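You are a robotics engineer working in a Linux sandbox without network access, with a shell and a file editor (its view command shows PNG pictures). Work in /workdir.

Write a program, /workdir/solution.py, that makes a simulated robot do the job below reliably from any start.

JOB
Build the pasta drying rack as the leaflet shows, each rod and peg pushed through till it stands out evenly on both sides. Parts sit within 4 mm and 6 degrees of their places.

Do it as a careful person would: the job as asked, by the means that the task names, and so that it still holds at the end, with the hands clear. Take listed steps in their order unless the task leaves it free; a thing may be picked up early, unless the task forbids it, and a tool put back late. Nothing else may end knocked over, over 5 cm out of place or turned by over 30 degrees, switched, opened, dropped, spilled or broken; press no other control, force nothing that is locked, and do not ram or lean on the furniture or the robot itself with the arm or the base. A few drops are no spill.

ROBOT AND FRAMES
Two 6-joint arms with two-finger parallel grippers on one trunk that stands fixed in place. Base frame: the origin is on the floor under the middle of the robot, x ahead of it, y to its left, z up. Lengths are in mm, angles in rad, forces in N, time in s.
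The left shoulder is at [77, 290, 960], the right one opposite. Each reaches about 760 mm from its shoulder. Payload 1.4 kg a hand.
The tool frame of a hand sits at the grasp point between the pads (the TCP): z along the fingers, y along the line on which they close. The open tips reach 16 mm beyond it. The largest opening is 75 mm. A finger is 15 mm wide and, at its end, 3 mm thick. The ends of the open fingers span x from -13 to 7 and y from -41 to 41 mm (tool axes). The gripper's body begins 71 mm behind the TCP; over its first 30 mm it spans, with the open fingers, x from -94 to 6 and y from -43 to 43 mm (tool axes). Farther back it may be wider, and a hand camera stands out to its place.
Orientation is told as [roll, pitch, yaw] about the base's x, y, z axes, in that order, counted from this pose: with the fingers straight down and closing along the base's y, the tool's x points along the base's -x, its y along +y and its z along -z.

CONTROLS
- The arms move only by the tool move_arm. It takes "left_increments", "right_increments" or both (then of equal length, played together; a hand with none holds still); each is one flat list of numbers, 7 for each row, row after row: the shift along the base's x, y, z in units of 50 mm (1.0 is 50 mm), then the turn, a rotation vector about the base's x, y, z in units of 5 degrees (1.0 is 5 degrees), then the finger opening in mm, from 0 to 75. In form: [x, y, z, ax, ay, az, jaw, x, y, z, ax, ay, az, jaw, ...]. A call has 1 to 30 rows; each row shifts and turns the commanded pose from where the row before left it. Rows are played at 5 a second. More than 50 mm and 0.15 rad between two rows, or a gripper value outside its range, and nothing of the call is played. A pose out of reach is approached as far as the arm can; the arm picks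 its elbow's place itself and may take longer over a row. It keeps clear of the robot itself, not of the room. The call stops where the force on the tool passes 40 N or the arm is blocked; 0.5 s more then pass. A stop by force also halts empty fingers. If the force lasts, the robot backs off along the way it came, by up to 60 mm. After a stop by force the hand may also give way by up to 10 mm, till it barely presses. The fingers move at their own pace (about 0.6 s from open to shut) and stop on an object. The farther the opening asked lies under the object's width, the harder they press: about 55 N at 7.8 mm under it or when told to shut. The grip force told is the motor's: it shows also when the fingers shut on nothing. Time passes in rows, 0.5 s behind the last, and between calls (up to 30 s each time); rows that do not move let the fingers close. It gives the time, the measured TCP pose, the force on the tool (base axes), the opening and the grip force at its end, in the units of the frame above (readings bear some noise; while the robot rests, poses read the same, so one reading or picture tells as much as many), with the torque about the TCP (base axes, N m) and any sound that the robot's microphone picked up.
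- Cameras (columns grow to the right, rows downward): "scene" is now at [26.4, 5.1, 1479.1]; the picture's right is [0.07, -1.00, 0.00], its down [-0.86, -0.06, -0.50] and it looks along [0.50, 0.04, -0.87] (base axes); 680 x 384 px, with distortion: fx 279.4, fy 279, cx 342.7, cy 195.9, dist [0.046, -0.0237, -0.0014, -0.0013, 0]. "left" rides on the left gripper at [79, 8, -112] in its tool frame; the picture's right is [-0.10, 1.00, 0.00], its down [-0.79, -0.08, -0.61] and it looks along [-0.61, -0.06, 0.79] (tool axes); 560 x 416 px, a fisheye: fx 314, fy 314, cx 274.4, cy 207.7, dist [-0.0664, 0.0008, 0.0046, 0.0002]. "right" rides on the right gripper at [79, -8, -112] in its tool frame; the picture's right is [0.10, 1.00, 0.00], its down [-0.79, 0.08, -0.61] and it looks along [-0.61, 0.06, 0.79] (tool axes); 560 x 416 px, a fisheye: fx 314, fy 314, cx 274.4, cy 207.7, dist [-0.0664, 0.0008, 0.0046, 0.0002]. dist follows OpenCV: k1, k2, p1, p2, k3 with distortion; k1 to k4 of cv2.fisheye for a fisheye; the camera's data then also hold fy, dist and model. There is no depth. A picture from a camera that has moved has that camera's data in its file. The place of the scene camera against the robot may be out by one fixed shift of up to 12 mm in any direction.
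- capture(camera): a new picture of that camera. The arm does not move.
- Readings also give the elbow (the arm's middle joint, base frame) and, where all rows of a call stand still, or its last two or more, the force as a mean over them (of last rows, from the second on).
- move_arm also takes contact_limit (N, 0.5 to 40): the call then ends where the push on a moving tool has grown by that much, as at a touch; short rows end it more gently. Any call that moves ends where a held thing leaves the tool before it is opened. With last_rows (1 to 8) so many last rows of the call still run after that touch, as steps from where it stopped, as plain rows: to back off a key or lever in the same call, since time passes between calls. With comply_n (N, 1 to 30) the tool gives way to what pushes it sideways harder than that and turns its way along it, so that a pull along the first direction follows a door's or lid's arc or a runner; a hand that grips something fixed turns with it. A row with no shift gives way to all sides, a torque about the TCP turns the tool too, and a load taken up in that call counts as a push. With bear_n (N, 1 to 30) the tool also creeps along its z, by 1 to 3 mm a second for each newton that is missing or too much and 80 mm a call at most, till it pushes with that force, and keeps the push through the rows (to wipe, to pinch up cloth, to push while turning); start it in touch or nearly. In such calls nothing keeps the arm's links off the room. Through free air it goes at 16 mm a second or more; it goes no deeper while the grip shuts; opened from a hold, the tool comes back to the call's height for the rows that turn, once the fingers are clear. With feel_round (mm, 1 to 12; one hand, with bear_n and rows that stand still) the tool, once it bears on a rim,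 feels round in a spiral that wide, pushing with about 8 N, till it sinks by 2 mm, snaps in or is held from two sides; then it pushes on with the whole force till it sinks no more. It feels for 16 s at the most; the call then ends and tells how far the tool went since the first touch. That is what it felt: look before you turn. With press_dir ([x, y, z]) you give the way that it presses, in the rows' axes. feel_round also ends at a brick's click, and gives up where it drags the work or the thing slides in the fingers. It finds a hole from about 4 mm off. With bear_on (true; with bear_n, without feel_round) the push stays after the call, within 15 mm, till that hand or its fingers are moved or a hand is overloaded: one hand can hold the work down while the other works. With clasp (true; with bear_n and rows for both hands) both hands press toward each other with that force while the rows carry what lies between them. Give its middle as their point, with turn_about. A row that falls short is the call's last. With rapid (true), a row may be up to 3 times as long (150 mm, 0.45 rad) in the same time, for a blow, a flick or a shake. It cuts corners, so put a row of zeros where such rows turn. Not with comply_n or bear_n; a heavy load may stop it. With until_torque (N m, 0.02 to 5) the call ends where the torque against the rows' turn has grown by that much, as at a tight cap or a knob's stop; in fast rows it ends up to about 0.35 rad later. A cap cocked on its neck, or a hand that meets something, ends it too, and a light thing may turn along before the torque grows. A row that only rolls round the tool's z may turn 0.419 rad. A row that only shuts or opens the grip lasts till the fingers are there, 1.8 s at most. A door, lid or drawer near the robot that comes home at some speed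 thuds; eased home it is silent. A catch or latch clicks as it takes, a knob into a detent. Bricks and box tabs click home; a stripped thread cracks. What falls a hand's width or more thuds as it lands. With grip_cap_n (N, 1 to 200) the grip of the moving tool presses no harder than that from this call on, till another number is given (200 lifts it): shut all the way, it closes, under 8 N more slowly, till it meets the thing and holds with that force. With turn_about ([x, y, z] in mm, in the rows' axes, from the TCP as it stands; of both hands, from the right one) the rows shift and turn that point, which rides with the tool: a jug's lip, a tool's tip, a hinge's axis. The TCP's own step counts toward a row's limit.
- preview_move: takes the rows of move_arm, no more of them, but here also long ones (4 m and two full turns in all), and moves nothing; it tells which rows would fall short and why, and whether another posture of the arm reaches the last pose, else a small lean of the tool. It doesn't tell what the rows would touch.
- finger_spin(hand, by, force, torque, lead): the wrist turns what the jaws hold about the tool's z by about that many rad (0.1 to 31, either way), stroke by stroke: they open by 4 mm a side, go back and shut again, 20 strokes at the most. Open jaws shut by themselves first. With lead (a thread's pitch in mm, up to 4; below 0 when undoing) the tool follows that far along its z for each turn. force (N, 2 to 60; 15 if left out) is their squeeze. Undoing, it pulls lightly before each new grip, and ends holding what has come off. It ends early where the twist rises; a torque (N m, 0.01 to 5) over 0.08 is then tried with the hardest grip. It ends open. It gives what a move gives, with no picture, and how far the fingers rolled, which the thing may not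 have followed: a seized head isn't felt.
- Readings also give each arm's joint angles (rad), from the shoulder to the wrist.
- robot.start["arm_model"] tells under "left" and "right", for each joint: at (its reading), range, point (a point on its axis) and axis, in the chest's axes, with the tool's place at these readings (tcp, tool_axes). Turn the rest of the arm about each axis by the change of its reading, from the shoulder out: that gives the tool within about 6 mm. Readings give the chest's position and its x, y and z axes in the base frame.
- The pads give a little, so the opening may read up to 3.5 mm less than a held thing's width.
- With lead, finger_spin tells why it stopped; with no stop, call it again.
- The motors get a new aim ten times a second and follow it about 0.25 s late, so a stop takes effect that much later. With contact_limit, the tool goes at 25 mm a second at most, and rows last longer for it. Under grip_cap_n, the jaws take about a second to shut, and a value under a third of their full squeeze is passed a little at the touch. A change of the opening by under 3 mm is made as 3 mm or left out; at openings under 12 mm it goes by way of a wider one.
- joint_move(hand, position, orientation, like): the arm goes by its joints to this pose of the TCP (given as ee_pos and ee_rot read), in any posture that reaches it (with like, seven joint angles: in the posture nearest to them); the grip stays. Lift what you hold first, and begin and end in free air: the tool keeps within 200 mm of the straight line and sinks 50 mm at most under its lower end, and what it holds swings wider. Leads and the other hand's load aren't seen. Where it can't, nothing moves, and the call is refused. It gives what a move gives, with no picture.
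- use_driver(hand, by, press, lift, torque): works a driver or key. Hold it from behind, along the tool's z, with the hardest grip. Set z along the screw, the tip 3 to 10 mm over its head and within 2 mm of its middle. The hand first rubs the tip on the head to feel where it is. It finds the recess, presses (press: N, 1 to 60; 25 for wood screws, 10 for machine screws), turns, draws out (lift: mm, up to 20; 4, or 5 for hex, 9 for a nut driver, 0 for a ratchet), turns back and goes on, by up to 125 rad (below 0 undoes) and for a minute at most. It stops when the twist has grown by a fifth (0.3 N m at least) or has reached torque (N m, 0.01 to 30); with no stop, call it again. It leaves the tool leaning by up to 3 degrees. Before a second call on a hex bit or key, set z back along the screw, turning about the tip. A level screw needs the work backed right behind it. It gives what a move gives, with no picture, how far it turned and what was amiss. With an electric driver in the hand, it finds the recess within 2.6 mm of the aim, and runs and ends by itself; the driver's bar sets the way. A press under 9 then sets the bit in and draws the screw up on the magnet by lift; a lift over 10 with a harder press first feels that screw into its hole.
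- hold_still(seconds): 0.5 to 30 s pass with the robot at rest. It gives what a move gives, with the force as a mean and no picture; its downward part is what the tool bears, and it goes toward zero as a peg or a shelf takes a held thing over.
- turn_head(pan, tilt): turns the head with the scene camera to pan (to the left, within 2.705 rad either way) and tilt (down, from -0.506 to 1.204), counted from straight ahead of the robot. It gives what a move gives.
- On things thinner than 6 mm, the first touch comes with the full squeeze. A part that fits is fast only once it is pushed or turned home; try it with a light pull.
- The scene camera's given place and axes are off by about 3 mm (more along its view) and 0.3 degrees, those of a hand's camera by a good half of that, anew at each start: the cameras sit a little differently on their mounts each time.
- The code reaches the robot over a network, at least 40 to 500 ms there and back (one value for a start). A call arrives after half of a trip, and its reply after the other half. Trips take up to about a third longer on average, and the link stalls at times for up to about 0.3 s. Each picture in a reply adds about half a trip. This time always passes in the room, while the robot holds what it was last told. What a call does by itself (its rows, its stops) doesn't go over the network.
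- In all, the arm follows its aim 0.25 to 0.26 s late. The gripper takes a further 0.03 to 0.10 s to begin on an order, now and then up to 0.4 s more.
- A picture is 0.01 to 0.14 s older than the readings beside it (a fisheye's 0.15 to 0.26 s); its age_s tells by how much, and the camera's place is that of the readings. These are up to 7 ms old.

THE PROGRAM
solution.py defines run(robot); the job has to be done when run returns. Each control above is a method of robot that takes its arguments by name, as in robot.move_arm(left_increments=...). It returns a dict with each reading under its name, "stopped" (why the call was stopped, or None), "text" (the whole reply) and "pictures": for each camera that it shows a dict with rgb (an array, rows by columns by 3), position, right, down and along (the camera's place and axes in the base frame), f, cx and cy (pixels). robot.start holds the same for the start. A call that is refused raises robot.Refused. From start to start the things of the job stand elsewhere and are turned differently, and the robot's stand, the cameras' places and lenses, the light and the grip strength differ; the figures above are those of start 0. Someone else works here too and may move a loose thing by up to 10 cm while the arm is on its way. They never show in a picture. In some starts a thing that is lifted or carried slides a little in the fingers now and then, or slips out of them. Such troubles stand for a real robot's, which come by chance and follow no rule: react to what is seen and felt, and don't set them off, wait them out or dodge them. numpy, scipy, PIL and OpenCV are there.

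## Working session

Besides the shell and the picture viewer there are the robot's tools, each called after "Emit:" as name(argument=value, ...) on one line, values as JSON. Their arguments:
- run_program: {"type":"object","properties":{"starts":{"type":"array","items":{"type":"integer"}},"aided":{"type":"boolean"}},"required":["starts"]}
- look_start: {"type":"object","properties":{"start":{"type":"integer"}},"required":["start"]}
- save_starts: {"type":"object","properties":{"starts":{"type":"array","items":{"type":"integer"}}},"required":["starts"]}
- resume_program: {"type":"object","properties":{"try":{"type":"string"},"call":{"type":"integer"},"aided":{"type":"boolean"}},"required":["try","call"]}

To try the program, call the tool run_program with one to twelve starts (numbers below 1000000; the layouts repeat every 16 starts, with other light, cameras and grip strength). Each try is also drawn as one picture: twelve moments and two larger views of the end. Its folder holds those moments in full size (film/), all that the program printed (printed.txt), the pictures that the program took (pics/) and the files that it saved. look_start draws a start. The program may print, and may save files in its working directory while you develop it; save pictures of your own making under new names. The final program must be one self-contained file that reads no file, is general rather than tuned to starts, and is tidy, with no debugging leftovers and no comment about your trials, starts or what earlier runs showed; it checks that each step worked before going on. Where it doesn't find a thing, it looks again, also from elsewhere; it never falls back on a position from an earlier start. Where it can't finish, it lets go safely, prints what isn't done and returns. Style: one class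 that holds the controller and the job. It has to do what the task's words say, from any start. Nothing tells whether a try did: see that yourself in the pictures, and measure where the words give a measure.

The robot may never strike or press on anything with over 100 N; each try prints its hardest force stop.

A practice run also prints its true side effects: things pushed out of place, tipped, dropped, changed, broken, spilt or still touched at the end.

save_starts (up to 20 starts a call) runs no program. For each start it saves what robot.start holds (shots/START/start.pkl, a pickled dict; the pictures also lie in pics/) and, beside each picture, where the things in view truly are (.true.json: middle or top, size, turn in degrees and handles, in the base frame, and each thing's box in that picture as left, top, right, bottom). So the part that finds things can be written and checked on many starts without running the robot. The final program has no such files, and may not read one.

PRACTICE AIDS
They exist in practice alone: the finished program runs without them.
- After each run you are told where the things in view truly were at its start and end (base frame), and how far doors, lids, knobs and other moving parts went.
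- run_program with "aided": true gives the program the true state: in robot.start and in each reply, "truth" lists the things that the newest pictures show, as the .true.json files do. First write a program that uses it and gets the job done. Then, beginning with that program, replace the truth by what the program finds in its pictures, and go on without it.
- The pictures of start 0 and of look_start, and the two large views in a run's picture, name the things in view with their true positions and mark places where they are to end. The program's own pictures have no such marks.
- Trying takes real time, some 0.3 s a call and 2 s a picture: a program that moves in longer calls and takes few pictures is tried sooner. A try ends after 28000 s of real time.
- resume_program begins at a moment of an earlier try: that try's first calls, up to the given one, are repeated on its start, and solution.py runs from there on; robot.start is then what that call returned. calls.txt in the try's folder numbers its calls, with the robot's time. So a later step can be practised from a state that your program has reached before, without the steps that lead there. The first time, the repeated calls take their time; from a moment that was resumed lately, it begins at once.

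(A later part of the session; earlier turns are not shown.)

View /workdir/pics/m.png

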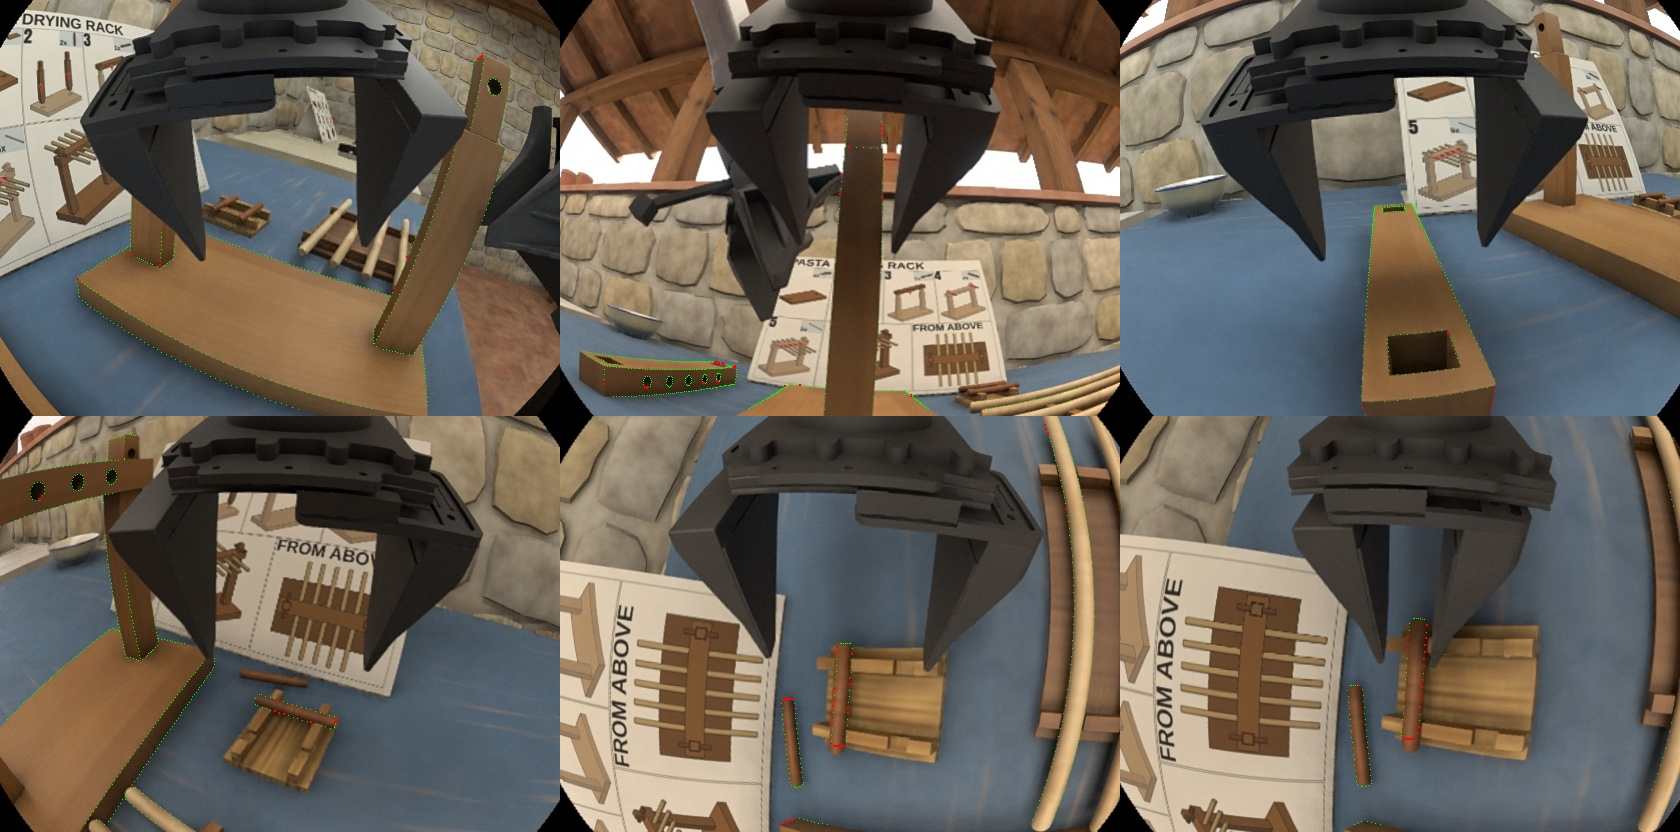

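```bash
cd /workdir/dev; wc -l src/*.py; ls; df -h /workdir | tail -1; ls ../runs | tail -30
```

```text
__pycache__
build.py
calib.pkl
ctl.py
e1.py
e2.py
ed.py
final.py
harness.py
lib.py
measure.py
rack.py
refit.py
selfcol.pkl
show.py
sim.py
sol_dev.py
sol_res.py
t1.py
t10.py
t11.py
t12.py
t13.py
t14.py
t15.py
t16.py
t17.py
t18.py
t19.py
t2.py
t20.py
t21.py
t22.py
t23.py
t3.py
t30.py
t31.py
t32.py
t33.py
t34.py
t35.py
t36.py
t37.py
t38.py
t4.py
t40.py
t41.py
t42.py
t43.py
t44.py
t45.py
t46.py
t5.py
t6.py
t7.py
t8.py
t9.py
util.py
/dev/vda        252G   12G   70G  14% /
019_start0
020_start0
021_start0
022_start0
023_start0
024_start0
025_start0
026_start0
027_start33
027_start34
027_start35
028_start36
028_start37
028_start38
028_start41
029_start38
030_start38
031_start38
032_start38
033_start54
033_start57
034_start57
035_start48
035_start51
035_start55
035_start56
036_start55
036_start58
036_start59
036_start60wc: 'src/*.py': No such file or directory
```

```bash
cd /workdir/dev; cat src/a_geometry.py src/b_head.py
```

```text
cat: src/a_geometry.py: No such file or directory
cat: src/b_head.py: No such file or directory
```

```bash
cd /workdir; ls; wc -l src/*.py; cat dev/build.py dev/final.py dev/ed.py
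```

```text
dev
pics
runs
shots
solution.py
src
src_027
start0
   482 src/a_geometry.py
    76 src/b_head.py
   301 src/c_filter.py
   138 src/d_search.py
   131 src/d_seeing.py
   189 src/e_motion.py
   196 src/f_holding.py
   256 src/g_fitting.py
   137 src/h_job.py
  1906 total
import glob
open('/workdir/dev/rack.py','w').write(''.join(open(f).read() for f in sorted(glob.glob('/workdir/src/*.py'))))
"""python dev/final.py OUT: rack.py without the notes"""
import ast,sys
src=open('/workdir/dev/rack.py').read(); lines=src.split('\n'); drop=set()
for n in ast.walk(ast.parse(src)):
    if isinstance(n,ast.Expr) and isinstance(n.value,ast.Call) and getattr(n.value.func,'attr','')=='note': drop|=set(range(n.lineno-1,n.end_lineno))
    if isinstance(n,ast.FunctionDef) and n.name=='note': drop|=set(range(n.lineno-2,n.end_lineno))
    if isinstance(n,ast.Assign) and getattr(n.targets[0],'attr','')=='last_fit': drop.add(n.lineno-1)
out='\n'.join(l for i,l in enumerate(lines) if i not in drop)
ast.parse(out); assert 'note(' not in out.replace('note_leaflet(','')
open(sys.argv[1],'w').write(out); print(len(out.split('\n')),'lines, longest',max(map(len,out.split('\n'))))
A,B,C,DS,D,E,F,G,H=['/workdir/src/'+n+'.py' for n in 'a_geometry b_head c_filter d_search d_seeing e_motion f_holding g_fitting h_job'.split()]
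def sub(p,a,b):
    s=open(p).read(); assert s.count(a)==1,(p,s.count(a),a); open(p,'w').write(s.replace(a,b))
def method(p,name,text):
    """replace a whole method"""
    import re
    s=open(p).read(); a=s.index(f'    def {name}('); m=re.search(r'\n\n    (def |@|# ---)',s[a:]); b=a+m.start()+1 if m else len(s)
    open(p,'w').write(s[:a]+text.strip('\n')+'\n'+s[b:])
```

```bash
cd /workdir; cat src/a_geometry.py src/b_head.py
```

```text
"""Builds the pasta drying rack: two uprights, the top beam, two locking pegs, five rods.

The arms' own readings are far coarser than the fits, so one Kalman filter holds the poses of
all parts and the errors of arms and cameras. It is fed with the parts' edges in the pictures
of all three cameras, and every fit is aimed, made and checked through it.
Lengths are in mm, angles in rad unless a name or a comment says degrees.
"""
from collections import namedtuple
from itertools import product
from types import SimpleNamespace

import cv2
import numpy as np
from scipy.ndimage import binary_dilation, binary_erosion, binary_opening, gaussian_filter1d
from scipy.sparse.csgraph import dijkstra
from scipy.spatial import ConvexHull
from scipy.spatial.distance import cdist
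from scipy.spatial.transform import Rotation

HANDS = ("left", "right")
OTHER = {"left": "right", "right": "left"}
EX, EY, EZ = np.eye(3)
DEG = np.pi / 180
Match = namedtuple("Match", "share length ends")
Hold = namedtuple("Hold", "rating hand grip twin")

# The kit. All parts have the axes of the finished rack: x along the beam, y along the rods, z up.
TABLE_Z = 740.0  # first guess, refined by the filter
WORK_AREA = ((130.0, -720.0), (900.0, 720.0))
KIT = {"base": 1, "beam": 1, "upright": 2, "rod": 5, "peg": 2}
NAMES = [kind if count == 1 else f"{kind} {k}" for kind, count in KIT.items() for k in range(count)]
MORTISE_X = 112.0
ROD_PITCH = 38.0
FOOT_Z, SHOULDER_Z, PEG_HOLE_Z, TOP_Z = -102.0, 68.0, 102.6, 122.0  # on an upright
UPRIGHT_Z, BEAM_Z = 113.0, 195.0  # their middles over the base's middle
ROUND = {"rod": (6.0, 130.0), "peg": (5.0, 35.0)}  # radius, half length
# How each part goes in, in its own axes: the way, how far from the rim to home, the longest push, its leading tips.
SEATS = {
    "upright": SimpleNamespace(way=-EZ, deep=20.0, step=20.0, tips=np.array([-TOP_Z * EZ])),
    "beam": SimpleNamespace(way=-EZ, deep=54.0, step=20.0, tips=np.array([(MORTISE_X, 0, -14), (-MORTISE_X, 0, -14)])),
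    "peg": SimpleNamespace(way=EY, deep=46.0, step=18.0, tips=np.array([35 * EY])),
    "rod": SimpleNamespace(way=EY, deep=150.0, step=36.0, tips=np.array([130 * EY])),
}
# The leaflet's steps: each part and its place along the base, the far ones first.
STEPS = [("upright", MORTISE_X), ("upright", -MORTISE_X), ("beam", 0), ("peg", MORTISE_X), ("peg", -MORTISE_X)]
STEPS += [("rod", ROD_PITCH * hole) for hole in (2, 1, 0, -1, -2)]

# The arm. Joints: heading, shoulder, elbow, wrist pitch, wrist side, roll.
JOINT_LOW = np.array([-2.5, -1.536, 0.035, -1.536, -1.536, -2.059])
JOINT_HIGH = np.array([2.5, 2.059, 3.054, 1.536, 1.536, 2.059])
JOINT_LEVER = np.array([550.0, 550, 450, 280, 220, 160])  # about how far the hand goes for each rad
UPPER_ARM, FOREARM, WRIST = 264.0, np.array([245.0, 0, 60]), 74.0
WRIST_TO_TCP = np.array([166.3, 0, -44.0])
TOOL_ON_WRIST = np.array([[0, 0, 1.0], [0, 1, 0], [-1, 0, 0]])
FINGERS_DOWN = np.diag([-1.0, 1, -1])
PINCH = 8 * EZ  # where the pads bear on a part, in the tool's axes


def unit(v):
    v = np.asarray(v, float)
    return v / np.maximum(np.linalg.norm(v, axis=-1, keepdims=True), 1e-12)


def turn(vector):
    """The rotation matrix of a rotation vector."""
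    return cv2.Rodrigues(np.asarray(vector, float))[0]


def turn_of(matrix):
    """The rotation vector of a rotation matrix or a pose."""
    return Rotation.from_matrix(matrix[:3, :3]).as_rotvec()


def frame(at=(0, 0, 0), axes=None):
    pose = np.eye(4)
    pose[:3, 3] = at
    if axes is not None:
        pose[:3, :3] = axes
    return pose


def inverse(pose):
    return frame(-pose[:3, :3].T @ pose[:3, 3], pose[:3, :3].T)


def carry(pose, points):
    return np.asarray(points, float) @ pose[:3, :3].T + pose[:3, 3]


def shifted(pose, by):
    return frame(by) @ pose


def nudge(step):
    """The pose of a small shift and turn, given as six numbers."""
    return frame(step[:3], turn(step[3:]))


def offset(pose):
    return np.r_[pose[:3, 3], turn_of(pose)]


def blend(start, end, share):
    """The pose at a share of the straight way between two poses."""
    rotation = turn(share * turn_of(end[:3, :3] @ start[:3, :3].T)) @ start[:3, :3]
    return frame(start[:3, 3] + share * (end[:3, 3] - start[:3, 3]), rotation)


def adjoint(pose):
    """Maps a small motion in a pose's own axes to the same motion in its parent's."""
    matrix = np.zeros((6, 6))
    matrix[:3, :3] = matrix[3:, 3:] = pose[:3, :3]
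    matrix[:3, 3:] = np.cross(pose[:3, 3], pose[:3, :3].T).T
    return matrix


def tool_axes(heading, lean, roll=0.0):
    """Fingers down, leaned toward a heading, and rolled about themselves."""
    return turn(EZ * heading) @ turn(-EY * lean) @ turn(EZ * roll) @ FINGERS_DOWN


def arm_root(hand):
    return np.array([60.0, 300.0 if hand == "left" else -300.0, 960.0])


def arm_chain(hand, joints):
    """The tool's pose, and a point and the axis of each joint."""
    axes = (EZ, EY, EY, EY, EZ, EX)
    links = (20 * EX, UPPER_ARM * EZ, FOREARM, WRIST * EX, 0 * EX, WRIST_TO_TCP)
    angles = joints - np.array([0, 0, np.pi / 2, 0, 0, 0])
    rotation, point, points, directions = np.eye(3), arm_root(hand), [], []
    for axis, link, angle in zip(axes, links, angles):
        points.append(point)
        directions.append(rotation @ axis)
        rotation = rotation @ turn(axis * angle)
        point = point + rotation @ link
    return frame(point, rotation @ TOOL_ON_WRIST), np.array(points), np.array(directions)


def arm_pose(hand, joints):
    return arm_chain(hand, joints)[0]


def link_centres(hand, joints):
    """Centres of balls that fill the upper arm (six), the forearm, the wrist and the motor on top of it."""
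    (_, shoulder, elbow, bend, wrist, _), axes = arm_chain(hand, joints)[1:]
    bulge, shares = elbow + 40 * turn(-np.pi / 2 * axes[2]) @ unit(bend - elbow), np.arange(7.0)[:, None]
    return np.vstack([shoulder + shares[:6] / 5 * (elbow - shoulder), bulge + shares / 6 * (bend - bulge),
                      (bend + wrist) / 2, wrist, wrist + 62 * axes[4]])


def arm_joints(hand, pose):
    """Joint angles for a pose or a stack of poses, and by how much the arm could reach farther."""
    rotation = pose[..., :3, :3] @ TOOL_ON_WRIST.T
    x, y, z = np.moveaxis(pose[..., :3, 3] - rotation @ WRIST_TO_TCP - arm_root(hand), -1, 0)
    heading = np.arctan2(y, x)
    cos, sin = np.cos(heading)[..., None], np.sin(heading)[..., None]
    ahead, aside = cos * rotation[..., 0, :] + sin * rotation[..., 1, :], cos * rotation[..., 1, :] - sin * rotation[..., 0, :]
    pitch = np.arctan2(-rotation[..., 2, 0], ahead[..., 0])
    out, up = np.hypot(x, y) - 20 - WRIST * np.cos(pitch), z + WRIST * np.sin(pitch)
    a, b, span = UPPER_ARM, np.linalg.norm(FOREARM), np.hypot(out, up)
    shoulder = np.arctan2(out, up) - np.arccos(np.clip((a * a + span * span - b * b) / (2 * a * span), -1, 1))
    elbow = np.arccos(np.clip((span * span - a * a - b * b) / (2 * a * b), -1, 1)) + np.arctan2(FOREARM[2], FOREARM[0])
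    bend = (pitch - shoulder - elbow + 1.5 * np.pi) % (2 * np.pi) - np.pi
    side, roll = np.arcsin(np.clip(aside[..., 0], -1, 1)), np.arctan2(-aside[..., 2], aside[..., 1])
    return np.stack([heading, shoulder, elbow, bend, side, roll], -1), a + b - span


def camera_pose(picture):
    u, _, v = np.linalg.svd(np.array([picture["right"], picture["down"], picture["along"]], float).T)
    return frame(picture["position"], u @ v)


def project(picture, points):
    """Pixels of points given in the camera's axes."""
    x, y, z = np.moveaxis(points, -1, 0)
    k = picture["dist"]
    if picture["model"] == "fisheye":
        radius = np.maximum(np.hypot(x, y), 1e-9)
        angle = np.arctan2(radius, z)
        s = np.minimum(angle * angle, 1.5)
        scale = angle * (1 + s * (k[0] + s * (k[1] + s * (k[2] + s * k[3])))) / radius
        u, v = x * scale, y * scale
    else:
        a, b = x / np.maximum(z, 1), y / np.maximum(z, 1)
        s = np.minimum(a * a + b * b, 2.5)
        scale = 1 + s * (k[0] + s * (k[1] + s * k[4]))
        u = a * scale + 2 * k[2] * a * b + k[3] * (s + 2 * a * a)
        v = b * scale + k[2] * (s + 2 * b * b) + 2 * k[3] * a * b
    return np.stack([picture["f"] * u + picture["cx"], picture["fy"] * v + picture["cy"]], -1)


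def in_view(picture, pixels, border=6):
    height, width = picture["rgb"].shape[:2]
    u, v = pixels[..., 0], pixels[..., 1]
    inside = (u > border) & (v > border) & (u < width - 1 - border) & (v < height - 1 - border)
    if picture["model"] == "fisheye":
        inside &= np.hypot(u - picture["cx"], v - picture["cy"]) < 305 - border
    return inside


def colours_at(image, pixels):
    pixels = pixels.astype(np.float32)
    return cv2.remap(image, pixels[..., 0], pixels[..., 1], cv2.INTER_LINEAR, borderMode=cv2.BORDER_REPLICATE)


def warmth(colours):
    """Above 0.1 on wood, about 0 on the robot, below 0 on the table."""
    return (colours[..., 0] - colours[..., 2]) / (colours[..., 0] + colours[..., 2] + 20)


def wood_in(image):
    """From 0 to 1, where a picture shows wood, with the glints that border on bright wood."""
    wood = warmth(image) > 0.065
    beside = binary_dilation(wood & (image[..., 0] > 225), iterations=4, mask=image.min(-1) > 190)
    return (wood | beside).astype(np.float32)


def solid(points):
    """The planes of the convex hull of points; inside, all give values below 0."""
    return np.unique(ConvexHull(np.array(points, float)).equations.round(6), axis=0)


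def corners(low, high):
    return np.array(list(product(*zip(low, high))), float)


def moved_solid(pose, planes):
    normals = planes[:, :3] @ pose[:3, :3].T
    return np.c_[normals, planes[:, 3] - normals @ pose[:3, 3]]


def hides(planes, eye, points, margin):
    """Whether a solid, grown by a margin, lies between the eye and each point."""
    start = planes[:, :3] @ eye + planes[:, 3] - margin
    rate = (points - eye) @ planes[:, :3].T
    rate[np.abs(rate) < 1e-9] = 1e-9
    share = -start / rate
    enter, leave = np.where(rate < 0, share, 0).max(1), np.where(rate > 0, share, 1).min(1)
    return enter < np.minimum(leave, 1)


def straight_edge(start, end, face, other, kind="box", step=4.0):
    """Samples of an edge, a row each: point, direction, both faces' normals, length, kind."""
    start, end = np.array(start, float), np.array(end, float)
    length = np.linalg.norm(end - start)
    count = max(2, int(round((length - 2) / step)))
    shares = (1 + (np.arange(count) + 0.5) * (length - 2) / count) / length
    code = ("box", "rim", "outline").index(kind)
    return [np.r_[start + s * (end - start), unit(end - start), face, other, length / count, code] for s in shares]


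def box_edges(low, high, keep=lambda point: True):
    rows, bounds = [], np.array([low, high], float)
    for axis, i, j in product(range(3), (0, 1), (0, 1)):
        u, v = (axis + 1) % 3, (axis + 2) % 3
        ends = bounds.copy()
        ends[:, u], ends[:, v] = bounds[i, u], bounds[j, v]
        rows += straight_edge(*ends, np.eye(3)[u] * (2 * i - 1), np.eye(3)[v] * (2 * j - 1))
    return [row for row in rows if keep(row[:3])]


def mortise_edges(half_height):
    rows = []
    for x, side, wall in product((-MORTISE_X, MORTISE_X), (-1, 1), (EX, EY, -EX, -EY)):
        middle, along = np.array([x, 0, side * half_height]) + 11.3 * wall, 11.3 * np.cross(EZ, wall)
        rows += straight_edge(middle - along, middle + along, side * EZ, -wall, "rim", 2.5)
    return rows


def ring_edges(middle, radius, face, other, code):
    """Samples of a circle about y; face and other give the normals as (radial, axial)."""
    rows = []
    for angle in np.arange(16) * np.pi / 8:
        out = np.array([np.cos(angle), 0, np.sin(angle)])
        normals = [unit(n[0] * out + n[1] * EY) for n in (face, other)]
        rows.append(np.r_[middle + radius * out, np.cross(EY, out), *normals, radius * np.pi / 8, code])
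    return rows


def make_shape(boxes, edges=(), solids=None):
    """A shape: its edges, its convex solids, and points all over its surface with their normals."""
    skin = []
    for (low, high), axis, side in product(boxes, range(3), (0, 1)):
        ticks = [np.linspace(a, b, int((b - a) // 9) + 2) for a, b in zip(low, high)]
        ticks[axis] = [(low, high)[side][axis]]
        skin += [np.r_[point, np.eye(3)[axis] * (2 * side - 1)] for point in product(*ticks)]
    skin = np.array(skin)
    return SimpleNamespace(edges=np.array(edges).reshape(-1, 14), skin=skin[:, :3], normals=skin[:, 3:],
                           solids=solids or [solid(corners(*box)) for box in boxes],
                           radius=np.linalg.norm(skin[:, :3], axis=1).max())


def round_shape(radius, half):
    edges = []
    for side in (-1, 1):
        edges += ring_edges(EY * side * (half - 1.5), radius, (1, 0), (1, side), 2)
        edges += ring_edges(EY * side * half, radius - 1.5, (0, side), (1, side), 2)
    prism = [(radius * np.cos(a), y, radius * np.sin(a)) for a in np.arange(12) * np.pi / 6 for y in (-half, half)]
    inner = radius * 0.75
    return make_shape([((-inner, -half, -inner), (inner, half, inner))], edges, [solid(prism)])


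def rest_shape(half_x, half_y, rail_y, height):
    """A plate with two rails."""
    rails = [((-half_x, y - 4, -3), (half_x, y + 4, height - 3)) for y in (-rail_y, rail_y)]
    return make_shape([((-half_x, -half_y, -3), (half_x, half_y, 3))] + rails)


def kit_shapes():
    base, beam = ((-140, -75, -11), (140, 75, 11)), ((-135, -20, -14), (135, 20, 14))
    body, tenons = ((-18, -11, FOOT_Z), (18, 11, SHOULDER_Z)), ((-11, -11, -TOP_Z), (11, 11, TOP_Z))
    beam_edges = box_edges(*beam) + mortise_edges(14)
    upright_edges = box_edges(*body, keep=lambda p: abs(p[0]) > 11.5)
    upright_edges += box_edges(*tenons, keep=lambda p: abs(p[2]) < TOP_Z - 3 and not FOOT_Z - 1 < p[2] < SHOULDER_Z + 1)
    for out, end in product((EX, EY, -EX, -EY), (EZ, -EZ)):
        along, chamfer = np.cross(EZ, out), unit(out + end)
        for reach, z, face in ((9, TOP_Z, end), (11, TOP_Z - 2, out)):
            middle = reach * out + z * end
            upright_edges += straight_edge(middle - reach * along, middle + reach * along, face, chamfer, "outline", 3)
    for side in (-1, 1):
        upright_edges += ring_edges(np.array([0, 11 * side, PEG_HOLE_Z]), 5.3, (0, side), (-1, 0), 1)
        for hole in range(-2, 3):
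            beam_edges += ring_edges(np.array([hole * ROD_PITCH, 20 * side, 0]), 6.3, (0, side), (-1, 0), 1)
    return {
        "base": make_shape([base], box_edges(*base) + mortise_edges(11)),
        "beam": make_shape([beam], beam_edges),
        "upright": make_shape([body, tenons], upright_edges),
        "rod": round_shape(*ROUND["rod"]),
        "peg": round_shape(*ROUND["peg"]),
        "rod rest": rest_shape(95, 82, 78, 22),
        "peg rest": rest_shape(40, 34, 22, 21),
    }


def finger_corners(side):
    outline = [(7, 0, 16), (7, 3, 16), (-8, 0, 16), (-8, 3, 16), (7, 0, -71), (7, 24, -71), (7, 24, -52),
               (-72, 0, -71), (-72, 22, -71)]
    return np.array(outline, float) * (1, side, 1)


def finger_skin(side):
    ends = finger_corners(side)
    return np.vstack([np.linspace(ends[a], ends[b], 10) for a, b in ((0, 4), (1, 6), (2, 7), (3, 8))])


def depth_in(kind, points):
    """How far points lie outside a shape (below 0: inside)."""
    return np.min([(points @ planes[:, :3].T + planes[:, 3]).max(-1) for planes in SHAPES[kind].solids], 0)


def top_view(picture, view, height, cell, low, high):
    """A picture laid out on a level plane: the cells' places, and their colours (0 where it shows nothing)."""
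    x, y = np.meshgrid(np.arange(low[0], high[0], cell), np.arange(low[1], high[1], cell), indexing="ij")
    places = np.stack([x, y, np.full_like(x, height)], -1)
    local = carry(inverse(view), places)
    pixels = project(picture, local)
    shown = in_view(picture, pixels, 1) & (local[..., 2] > 0)
    return places, colours_at(picture["rgb"].astype(np.float32), pixels) * shown[..., None]


def largest_patch(mask):
    count, labels, stats, _ = cv2.connectedComponentsWithStats(mask.astype(np.uint8))
    return labels == 1 + stats[1:, cv2.CC_STAT_AREA].argmax() if count > 1 else mask


def outline_filled(mask):
    filled = np.zeros(mask.shape, np.uint8)
    if mask.any():
        cv2.fillConvexPoly(filled, cv2.convexHull(cv2.findNonZero(mask.astype(np.uint8))), 1)
    return filled > 0


def table_and_leaflet(colours):
    """Which cells of a top view show the table with what lies on it, and which the leaflet."""
    blue = (warmth(colours) < -0.05) & (colours[..., 2] > 55)
    table = outline_filled(binary_opening(blue, iterations=5))
    level = np.median(colours[blue & table, 2]) if table.any() else 255
    leaflet = outline_filled(largest_patch(binary_opening(table & (colours.min(-1) > 1.05 * level), iterations=2)))
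    return table & ~leaflet, leaflet


def likeness(kind, lie, colours, table):
    """From 0 to 1, how much each colour of a top view is like that of a part's lit top."""
    red, green, blue = np.moveaxis(colours, -1, 0)
    wooden = np.clip(warmth(colours) * 8, 0, 1) * table
    if kind == "rod":
        return wooden * np.clip(2 * (green / np.median(green[table]) - 1), 0, 1)
    if kind == "peg" and lie == 0:
        hue = (green - blue) / np.maximum(red - blue, 10)
        return wooden * np.clip(5 * (np.percentile(hue[wooden >= wooden.max()], 70) - hue), 0, 1)
    if kind.startswith("peg"):
        return wooden
    return wooden * np.clip(3.3 * (red / np.percentile(red[wooden >= wooden.max()], 60) - 0.6), 0, 1)


def stencil(kind, axes, cell):
    """Weights that give 1 on the top view of a part and 0 on anything even."""
    ticks = np.arange(-int(SHAPES[kind].radius / cell) - 6, int(SHAPES[kind].radius / cell) + 7) * cell
    points = np.stack(np.meshgrid(ticks, ticks, [0.0], indexing="ij"), -1)[:, :, 0] @ axes
    depth = depth_in(kind, points)
    from_hole = np.min([np.abs(points - middle).max(-1) - radius for middle, axis, radius in HOLES.get(kind, ())
                        if abs(axes[2] @ axis) > 0.5] + [np.full(depth.shape, 99)], 0)
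    inside, around = (depth < -0.7) & (from_hole > 1), (depth > 1) & (depth < 9)
    weights = inside / inside.sum() - around / around.sum()
    if (from_hole < 0).any():
        hole, rim = from_hole < 0, inside & (from_hole < 10)
        weights = 0.75 * weights + 0.25 * (rim / rim.sum() - hole / hole.sum())
    return weights.astype(np.float32)


def grips(kind, by_end=False):
    """Ways to hold a part, but for its symmetries: the tool's pose in its axes, the width gripped, a rating.
    The pads cross the part's long axis at a place, lean along it, and reach past it by a depth."""
    if kind == "upright":
        sides = [(EX, -EY, EZ, 36, (7, 16)), (EY, -EX, EZ, 22, (14, 22))]
        angles, places = range(-60, 61, 15), (-65, -35, -5, 25, 50)
    elif kind == "beam":
        sides = [(EY, -EZ, EX, 40, (9,)), (EZ, EY, EX, 28, (16,))]
        angles, places = range(-60, 61, 10), range(-75, 76, 25)
    elif kind == "rod":
        sides, angles, places = [(EX, -EZ, EY, 12, (9, 5))], range(-45, 46, 15), (-50, -105)
    else:
        sides, angles, places = [(EX, -EZ, EY, 10, (8, 5))], range(-40, 41, 10), (-29, -32) if by_end else (-3, 1)
    found = []
    for (close, into, along, width, depths), angle, place, flip in product(sides, angles, places, (1, -1)):
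        cos, sin = np.cos(angle * DEG), np.sin(angle * DEG)
        toward = cos * into + sin * along
        for depth in depths:
            uncovered = max(15 - depth / max(abs(sin), 0.01), 0) / cos
            at = (place + np.sign(sin) * uncovered / 2) * along + ((depth - 7.5 * abs(sin)) / cos - 16) * toward
            axes = np.c_[np.cross(flip * close, toward), flip * close, toward]
            rating = depth / (1.5 if kind in ROUND else 4) - abs(place) / (10 if kind == "beam" else 25) - (angle / 30) ** 2
            found.append(SimpleNamespace(pose=frame(at, axes), width=width, rating=rating))
    return found


def swivelled(load, axes):
    """The pose in the tool's axes of a held part, turned between the pads to other axes."""
    return frame(PINCH - axes @ carry(inverse(load), PINCH), axes)


def symmetries(kind):
    rolls = np.arange(0, 360, 10) * DEG if kind in ROUND else [0]
    return np.array([frame(axes=turn(EZ * half) @ turn(EY * roll)) for half in (0, np.pi) for roll in rolls])


def nearest_twin(kind, pose):
    """The symmetry of a part that is nearest to a pose."""
    twin = frame(axes=turn(EZ * (np.pi if pose[1, 1] < 0 else 0)))
    rest = inverse(twin) @ pose
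    return twin @ frame(axes=turn(EY * np.arctan2(rest[0, 2], rest[0, 0]) * (kind in ROUND)))


def parking_pose(hand):
    """Out of the way and out of the head camera's view of the kit."""
    return frame((300, 480 if hand == "left" else -480, 1020), tool_axes(0, 10 * DEG))


SHAPES = kit_shapes()
MORTISES = [(EX * x, EZ, 10) for x in (-MORTISE_X, MORTISE_X)]
HOLES = {"base": MORTISES, "upright": [(EZ * PEG_HOLE_Z, EY, 4.5)],
         "beam": MORTISES + [(EX * ROD_PITCH * k, EY, 5) for k in range(-2, 3)]}
# How each part can lie, the usual way first: its axes, and the heights of its middle and its top over the table.
LIES = {
    "base": [(np.eye(3), 11, 22)],
    "beam": [(np.eye(3), 14, 28), (turn(EX * np.pi / 2), 20, 40)],
    "upright": [(np.c_[EY, EZ, EX], 11, 22), (np.c_[EZ, -EY, EX], 18, 36)],
    "rod": [(np.eye(3), 22, 22), (np.eye(3), 6, 6)],
    "peg": [(np.eye(3), 21, 21), (np.eye(3), 5, 5)],
    "peg rest": [(np.eye(3), 3, 10)],
}
FINGERS = {side: solid(finger_corners(side)) for side in (-1, 1)}
PALM = make_shape((
    ((-94, -44, -92), (7, 44, -63)),  # the plate that the fingers run on
    ((-76, -32, -200), (-12, 32, -92)),  # the motors
    ((-12, -14, -130), (70, 14, -108)),  # the camera's stalk
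))
CAMERA_BOX = make_shape([((-16, -16, -28), (16, 16, 2))])  # in the camera's axes
LINK_RADIUS = 45.0
SHOULDER_ROOM = 105.0  # what an upper arm needs round its root to turn
PLATFORM = make_shape([((150, -420, 860), (190, 420, 900))]).skin[::5]  # the front edge of the robot's stand

# The filter's idea of the arms.
JOINT_OFFSET = np.array([0.01, 0.01, 0.012, 0.06, 0.04, 0.06])
JOINT_PLAY = np.array([0.0005, 0.0007, 0.0007, 0.0015, 0.0015, 0.0015])
TOOL_WANDER = np.array([0.9, 0.9, 0.9, 0.2, 0.2, 0.2])
FRICTION_LAG = np.array([4, 14, 9, 9, 9, 8]) / 1000  # how far a moving joint trails its aim
RUN_UP = np.array([8, 18, 18, 18, 10, 10]) / 1000  # the way after which a joint stops repeatably
PLAY = {"upright": 20, "beam": 20, "rod": 16, "peg": 12}  # how much wider than a part the fingers open
MARGIN = {"upright": 6, "beam": 6, "rod": 6, "peg": 2.5}  # the least room for the fingers at a part's place
SPOT_SCORE = {"base": (0.6,), "beam": (0.68, 0.62), "upright": (0.62, 0.62), "rod": (0.48, 0.48), "peg": (0.45, 0.72)}
FOUND_SHARE = {"base": 0.55, "beam": 0.55, "upright": 0.55, "rod": 0.55, "peg": 0.45}  # of the expected edges
TURN_LEVER = np.array([1, 1, 1, 40.0, 40, 40])  # weighs turns against shifts
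PEG_REGRIP = 32.0  # how far short of home a peg that is held at its middle has to be let go
PEG_SAG = 5 * DEG
FIRST_SLACK = {"upright": 2.3, "beam": 1.6, "rod": 1.9, "peg": 1.9}  # how near home a part has to be seen
LAST_SLACK = {**FIRST_SLACK, "rod": 2.9, "peg": 2.9}
MOST_TROUBLES = 8  # with one step
LIGHT_GRIP = 8  # N
WIGGLE = 1.3  # frees a part that sticks
SHORT = "a row fell short"


class Trouble(Exception):
    """A step did not work."""


class Lost(Trouble):
    """Parts are not where the filter has them."""

    def __init__(self, names, sign="cannot be seen"):
        super().__init__(f"the {' and the '.join(names)} {sign} in the expected place")
        self.names = names


class RackBuilder:
    """The controller and the job."""

    def __init__(self, robot):
        self.robot, self.reading = robot, robot.start
        self.random = np.random.default_rng(0)
        self.frames, self.arms, self.cov = {}, {}, np.zeros((0, 0))
        self.rests, self.leaflet, self.picture, self.fits = {}, np.zeros((0, 3)), None, {}
        self.slots = [SimpleNamespace(kind=kind, x=x, part=None, twin=np.eye(4), done=False, troubles=0)
                      for kind, x in STEPS]
        self.add_frame("table", None, frame((0, 0, TABLE_Z)), (0, 0, 3, 0, 0, 0))
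        for hand in HANDS:
            self.add_arm(hand)

    def add_arm(self, hand):
        """Takes an arm into the filter. Its readings are least off with the fingers down, ahead of the shoulder."""
        tool, gap = self.read_tool(hand), self.reading[hand + "_finger_gap"]
        usual = frame(arm_root(hand) + (330, 0, -100), FINGERS_DOWN)
        arm = self.arms[hand] = SimpleNamespace(
            span=self.add_states(6), errors=np.zeros(6), joints=arm_joints(hand, usual)[0],
            command=tool, drag=np.zeros(6), gap=gap, jaw=float(np.clip(gap, 0, 75)), squeeze=200, holds=None, width=0,
            trail=[])
        self.cov[arm.span, arm.span] = np.diag(JOINT_OFFSET ** 2)
        self.add_frame(hand + " root", None, np.eye(4), np.zeros(6))
        self.loosen(hand + " root", (30, 30, 30, 0.4, 0.9, 0.4), about=arm_root(hand))
        self.add_frame(hand, hand + " root", np.eye(4), np.zeros(6))
        self.assume(hand, "table", inverse(self.pose("table")) @ usual, (4, 4, 4, None, None, None))
        self.loosen(hand, TOOL_WANDER)
        arm.joints = arm_joints(hand, tool)[0]
        mount = inverse(tool) @ camera_pose(self.reading["pictures"][hand])
        self.add_frame(hand + " camera", hand, mount, (1.5, 1.5, 1.5, 0.2, 0.2, 0.2))

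    def read_tool(self, hand):
        axes = Rotation.from_euler("xyz", self.reading[hand + "_ee_rot"]).as_matrix() @ FINGERS_DOWN
        return frame(self.reading[hand + "_ee_pos"], axes)

    def take_reading(self, reply):
        self.reading = reply
        for hand in HANDS:
            self.follow_arm(hand, arm_joints(hand, self.read_tool(hand))[0])
            self.arms[hand].gap = reply[hand + "_finger_gap"]
```

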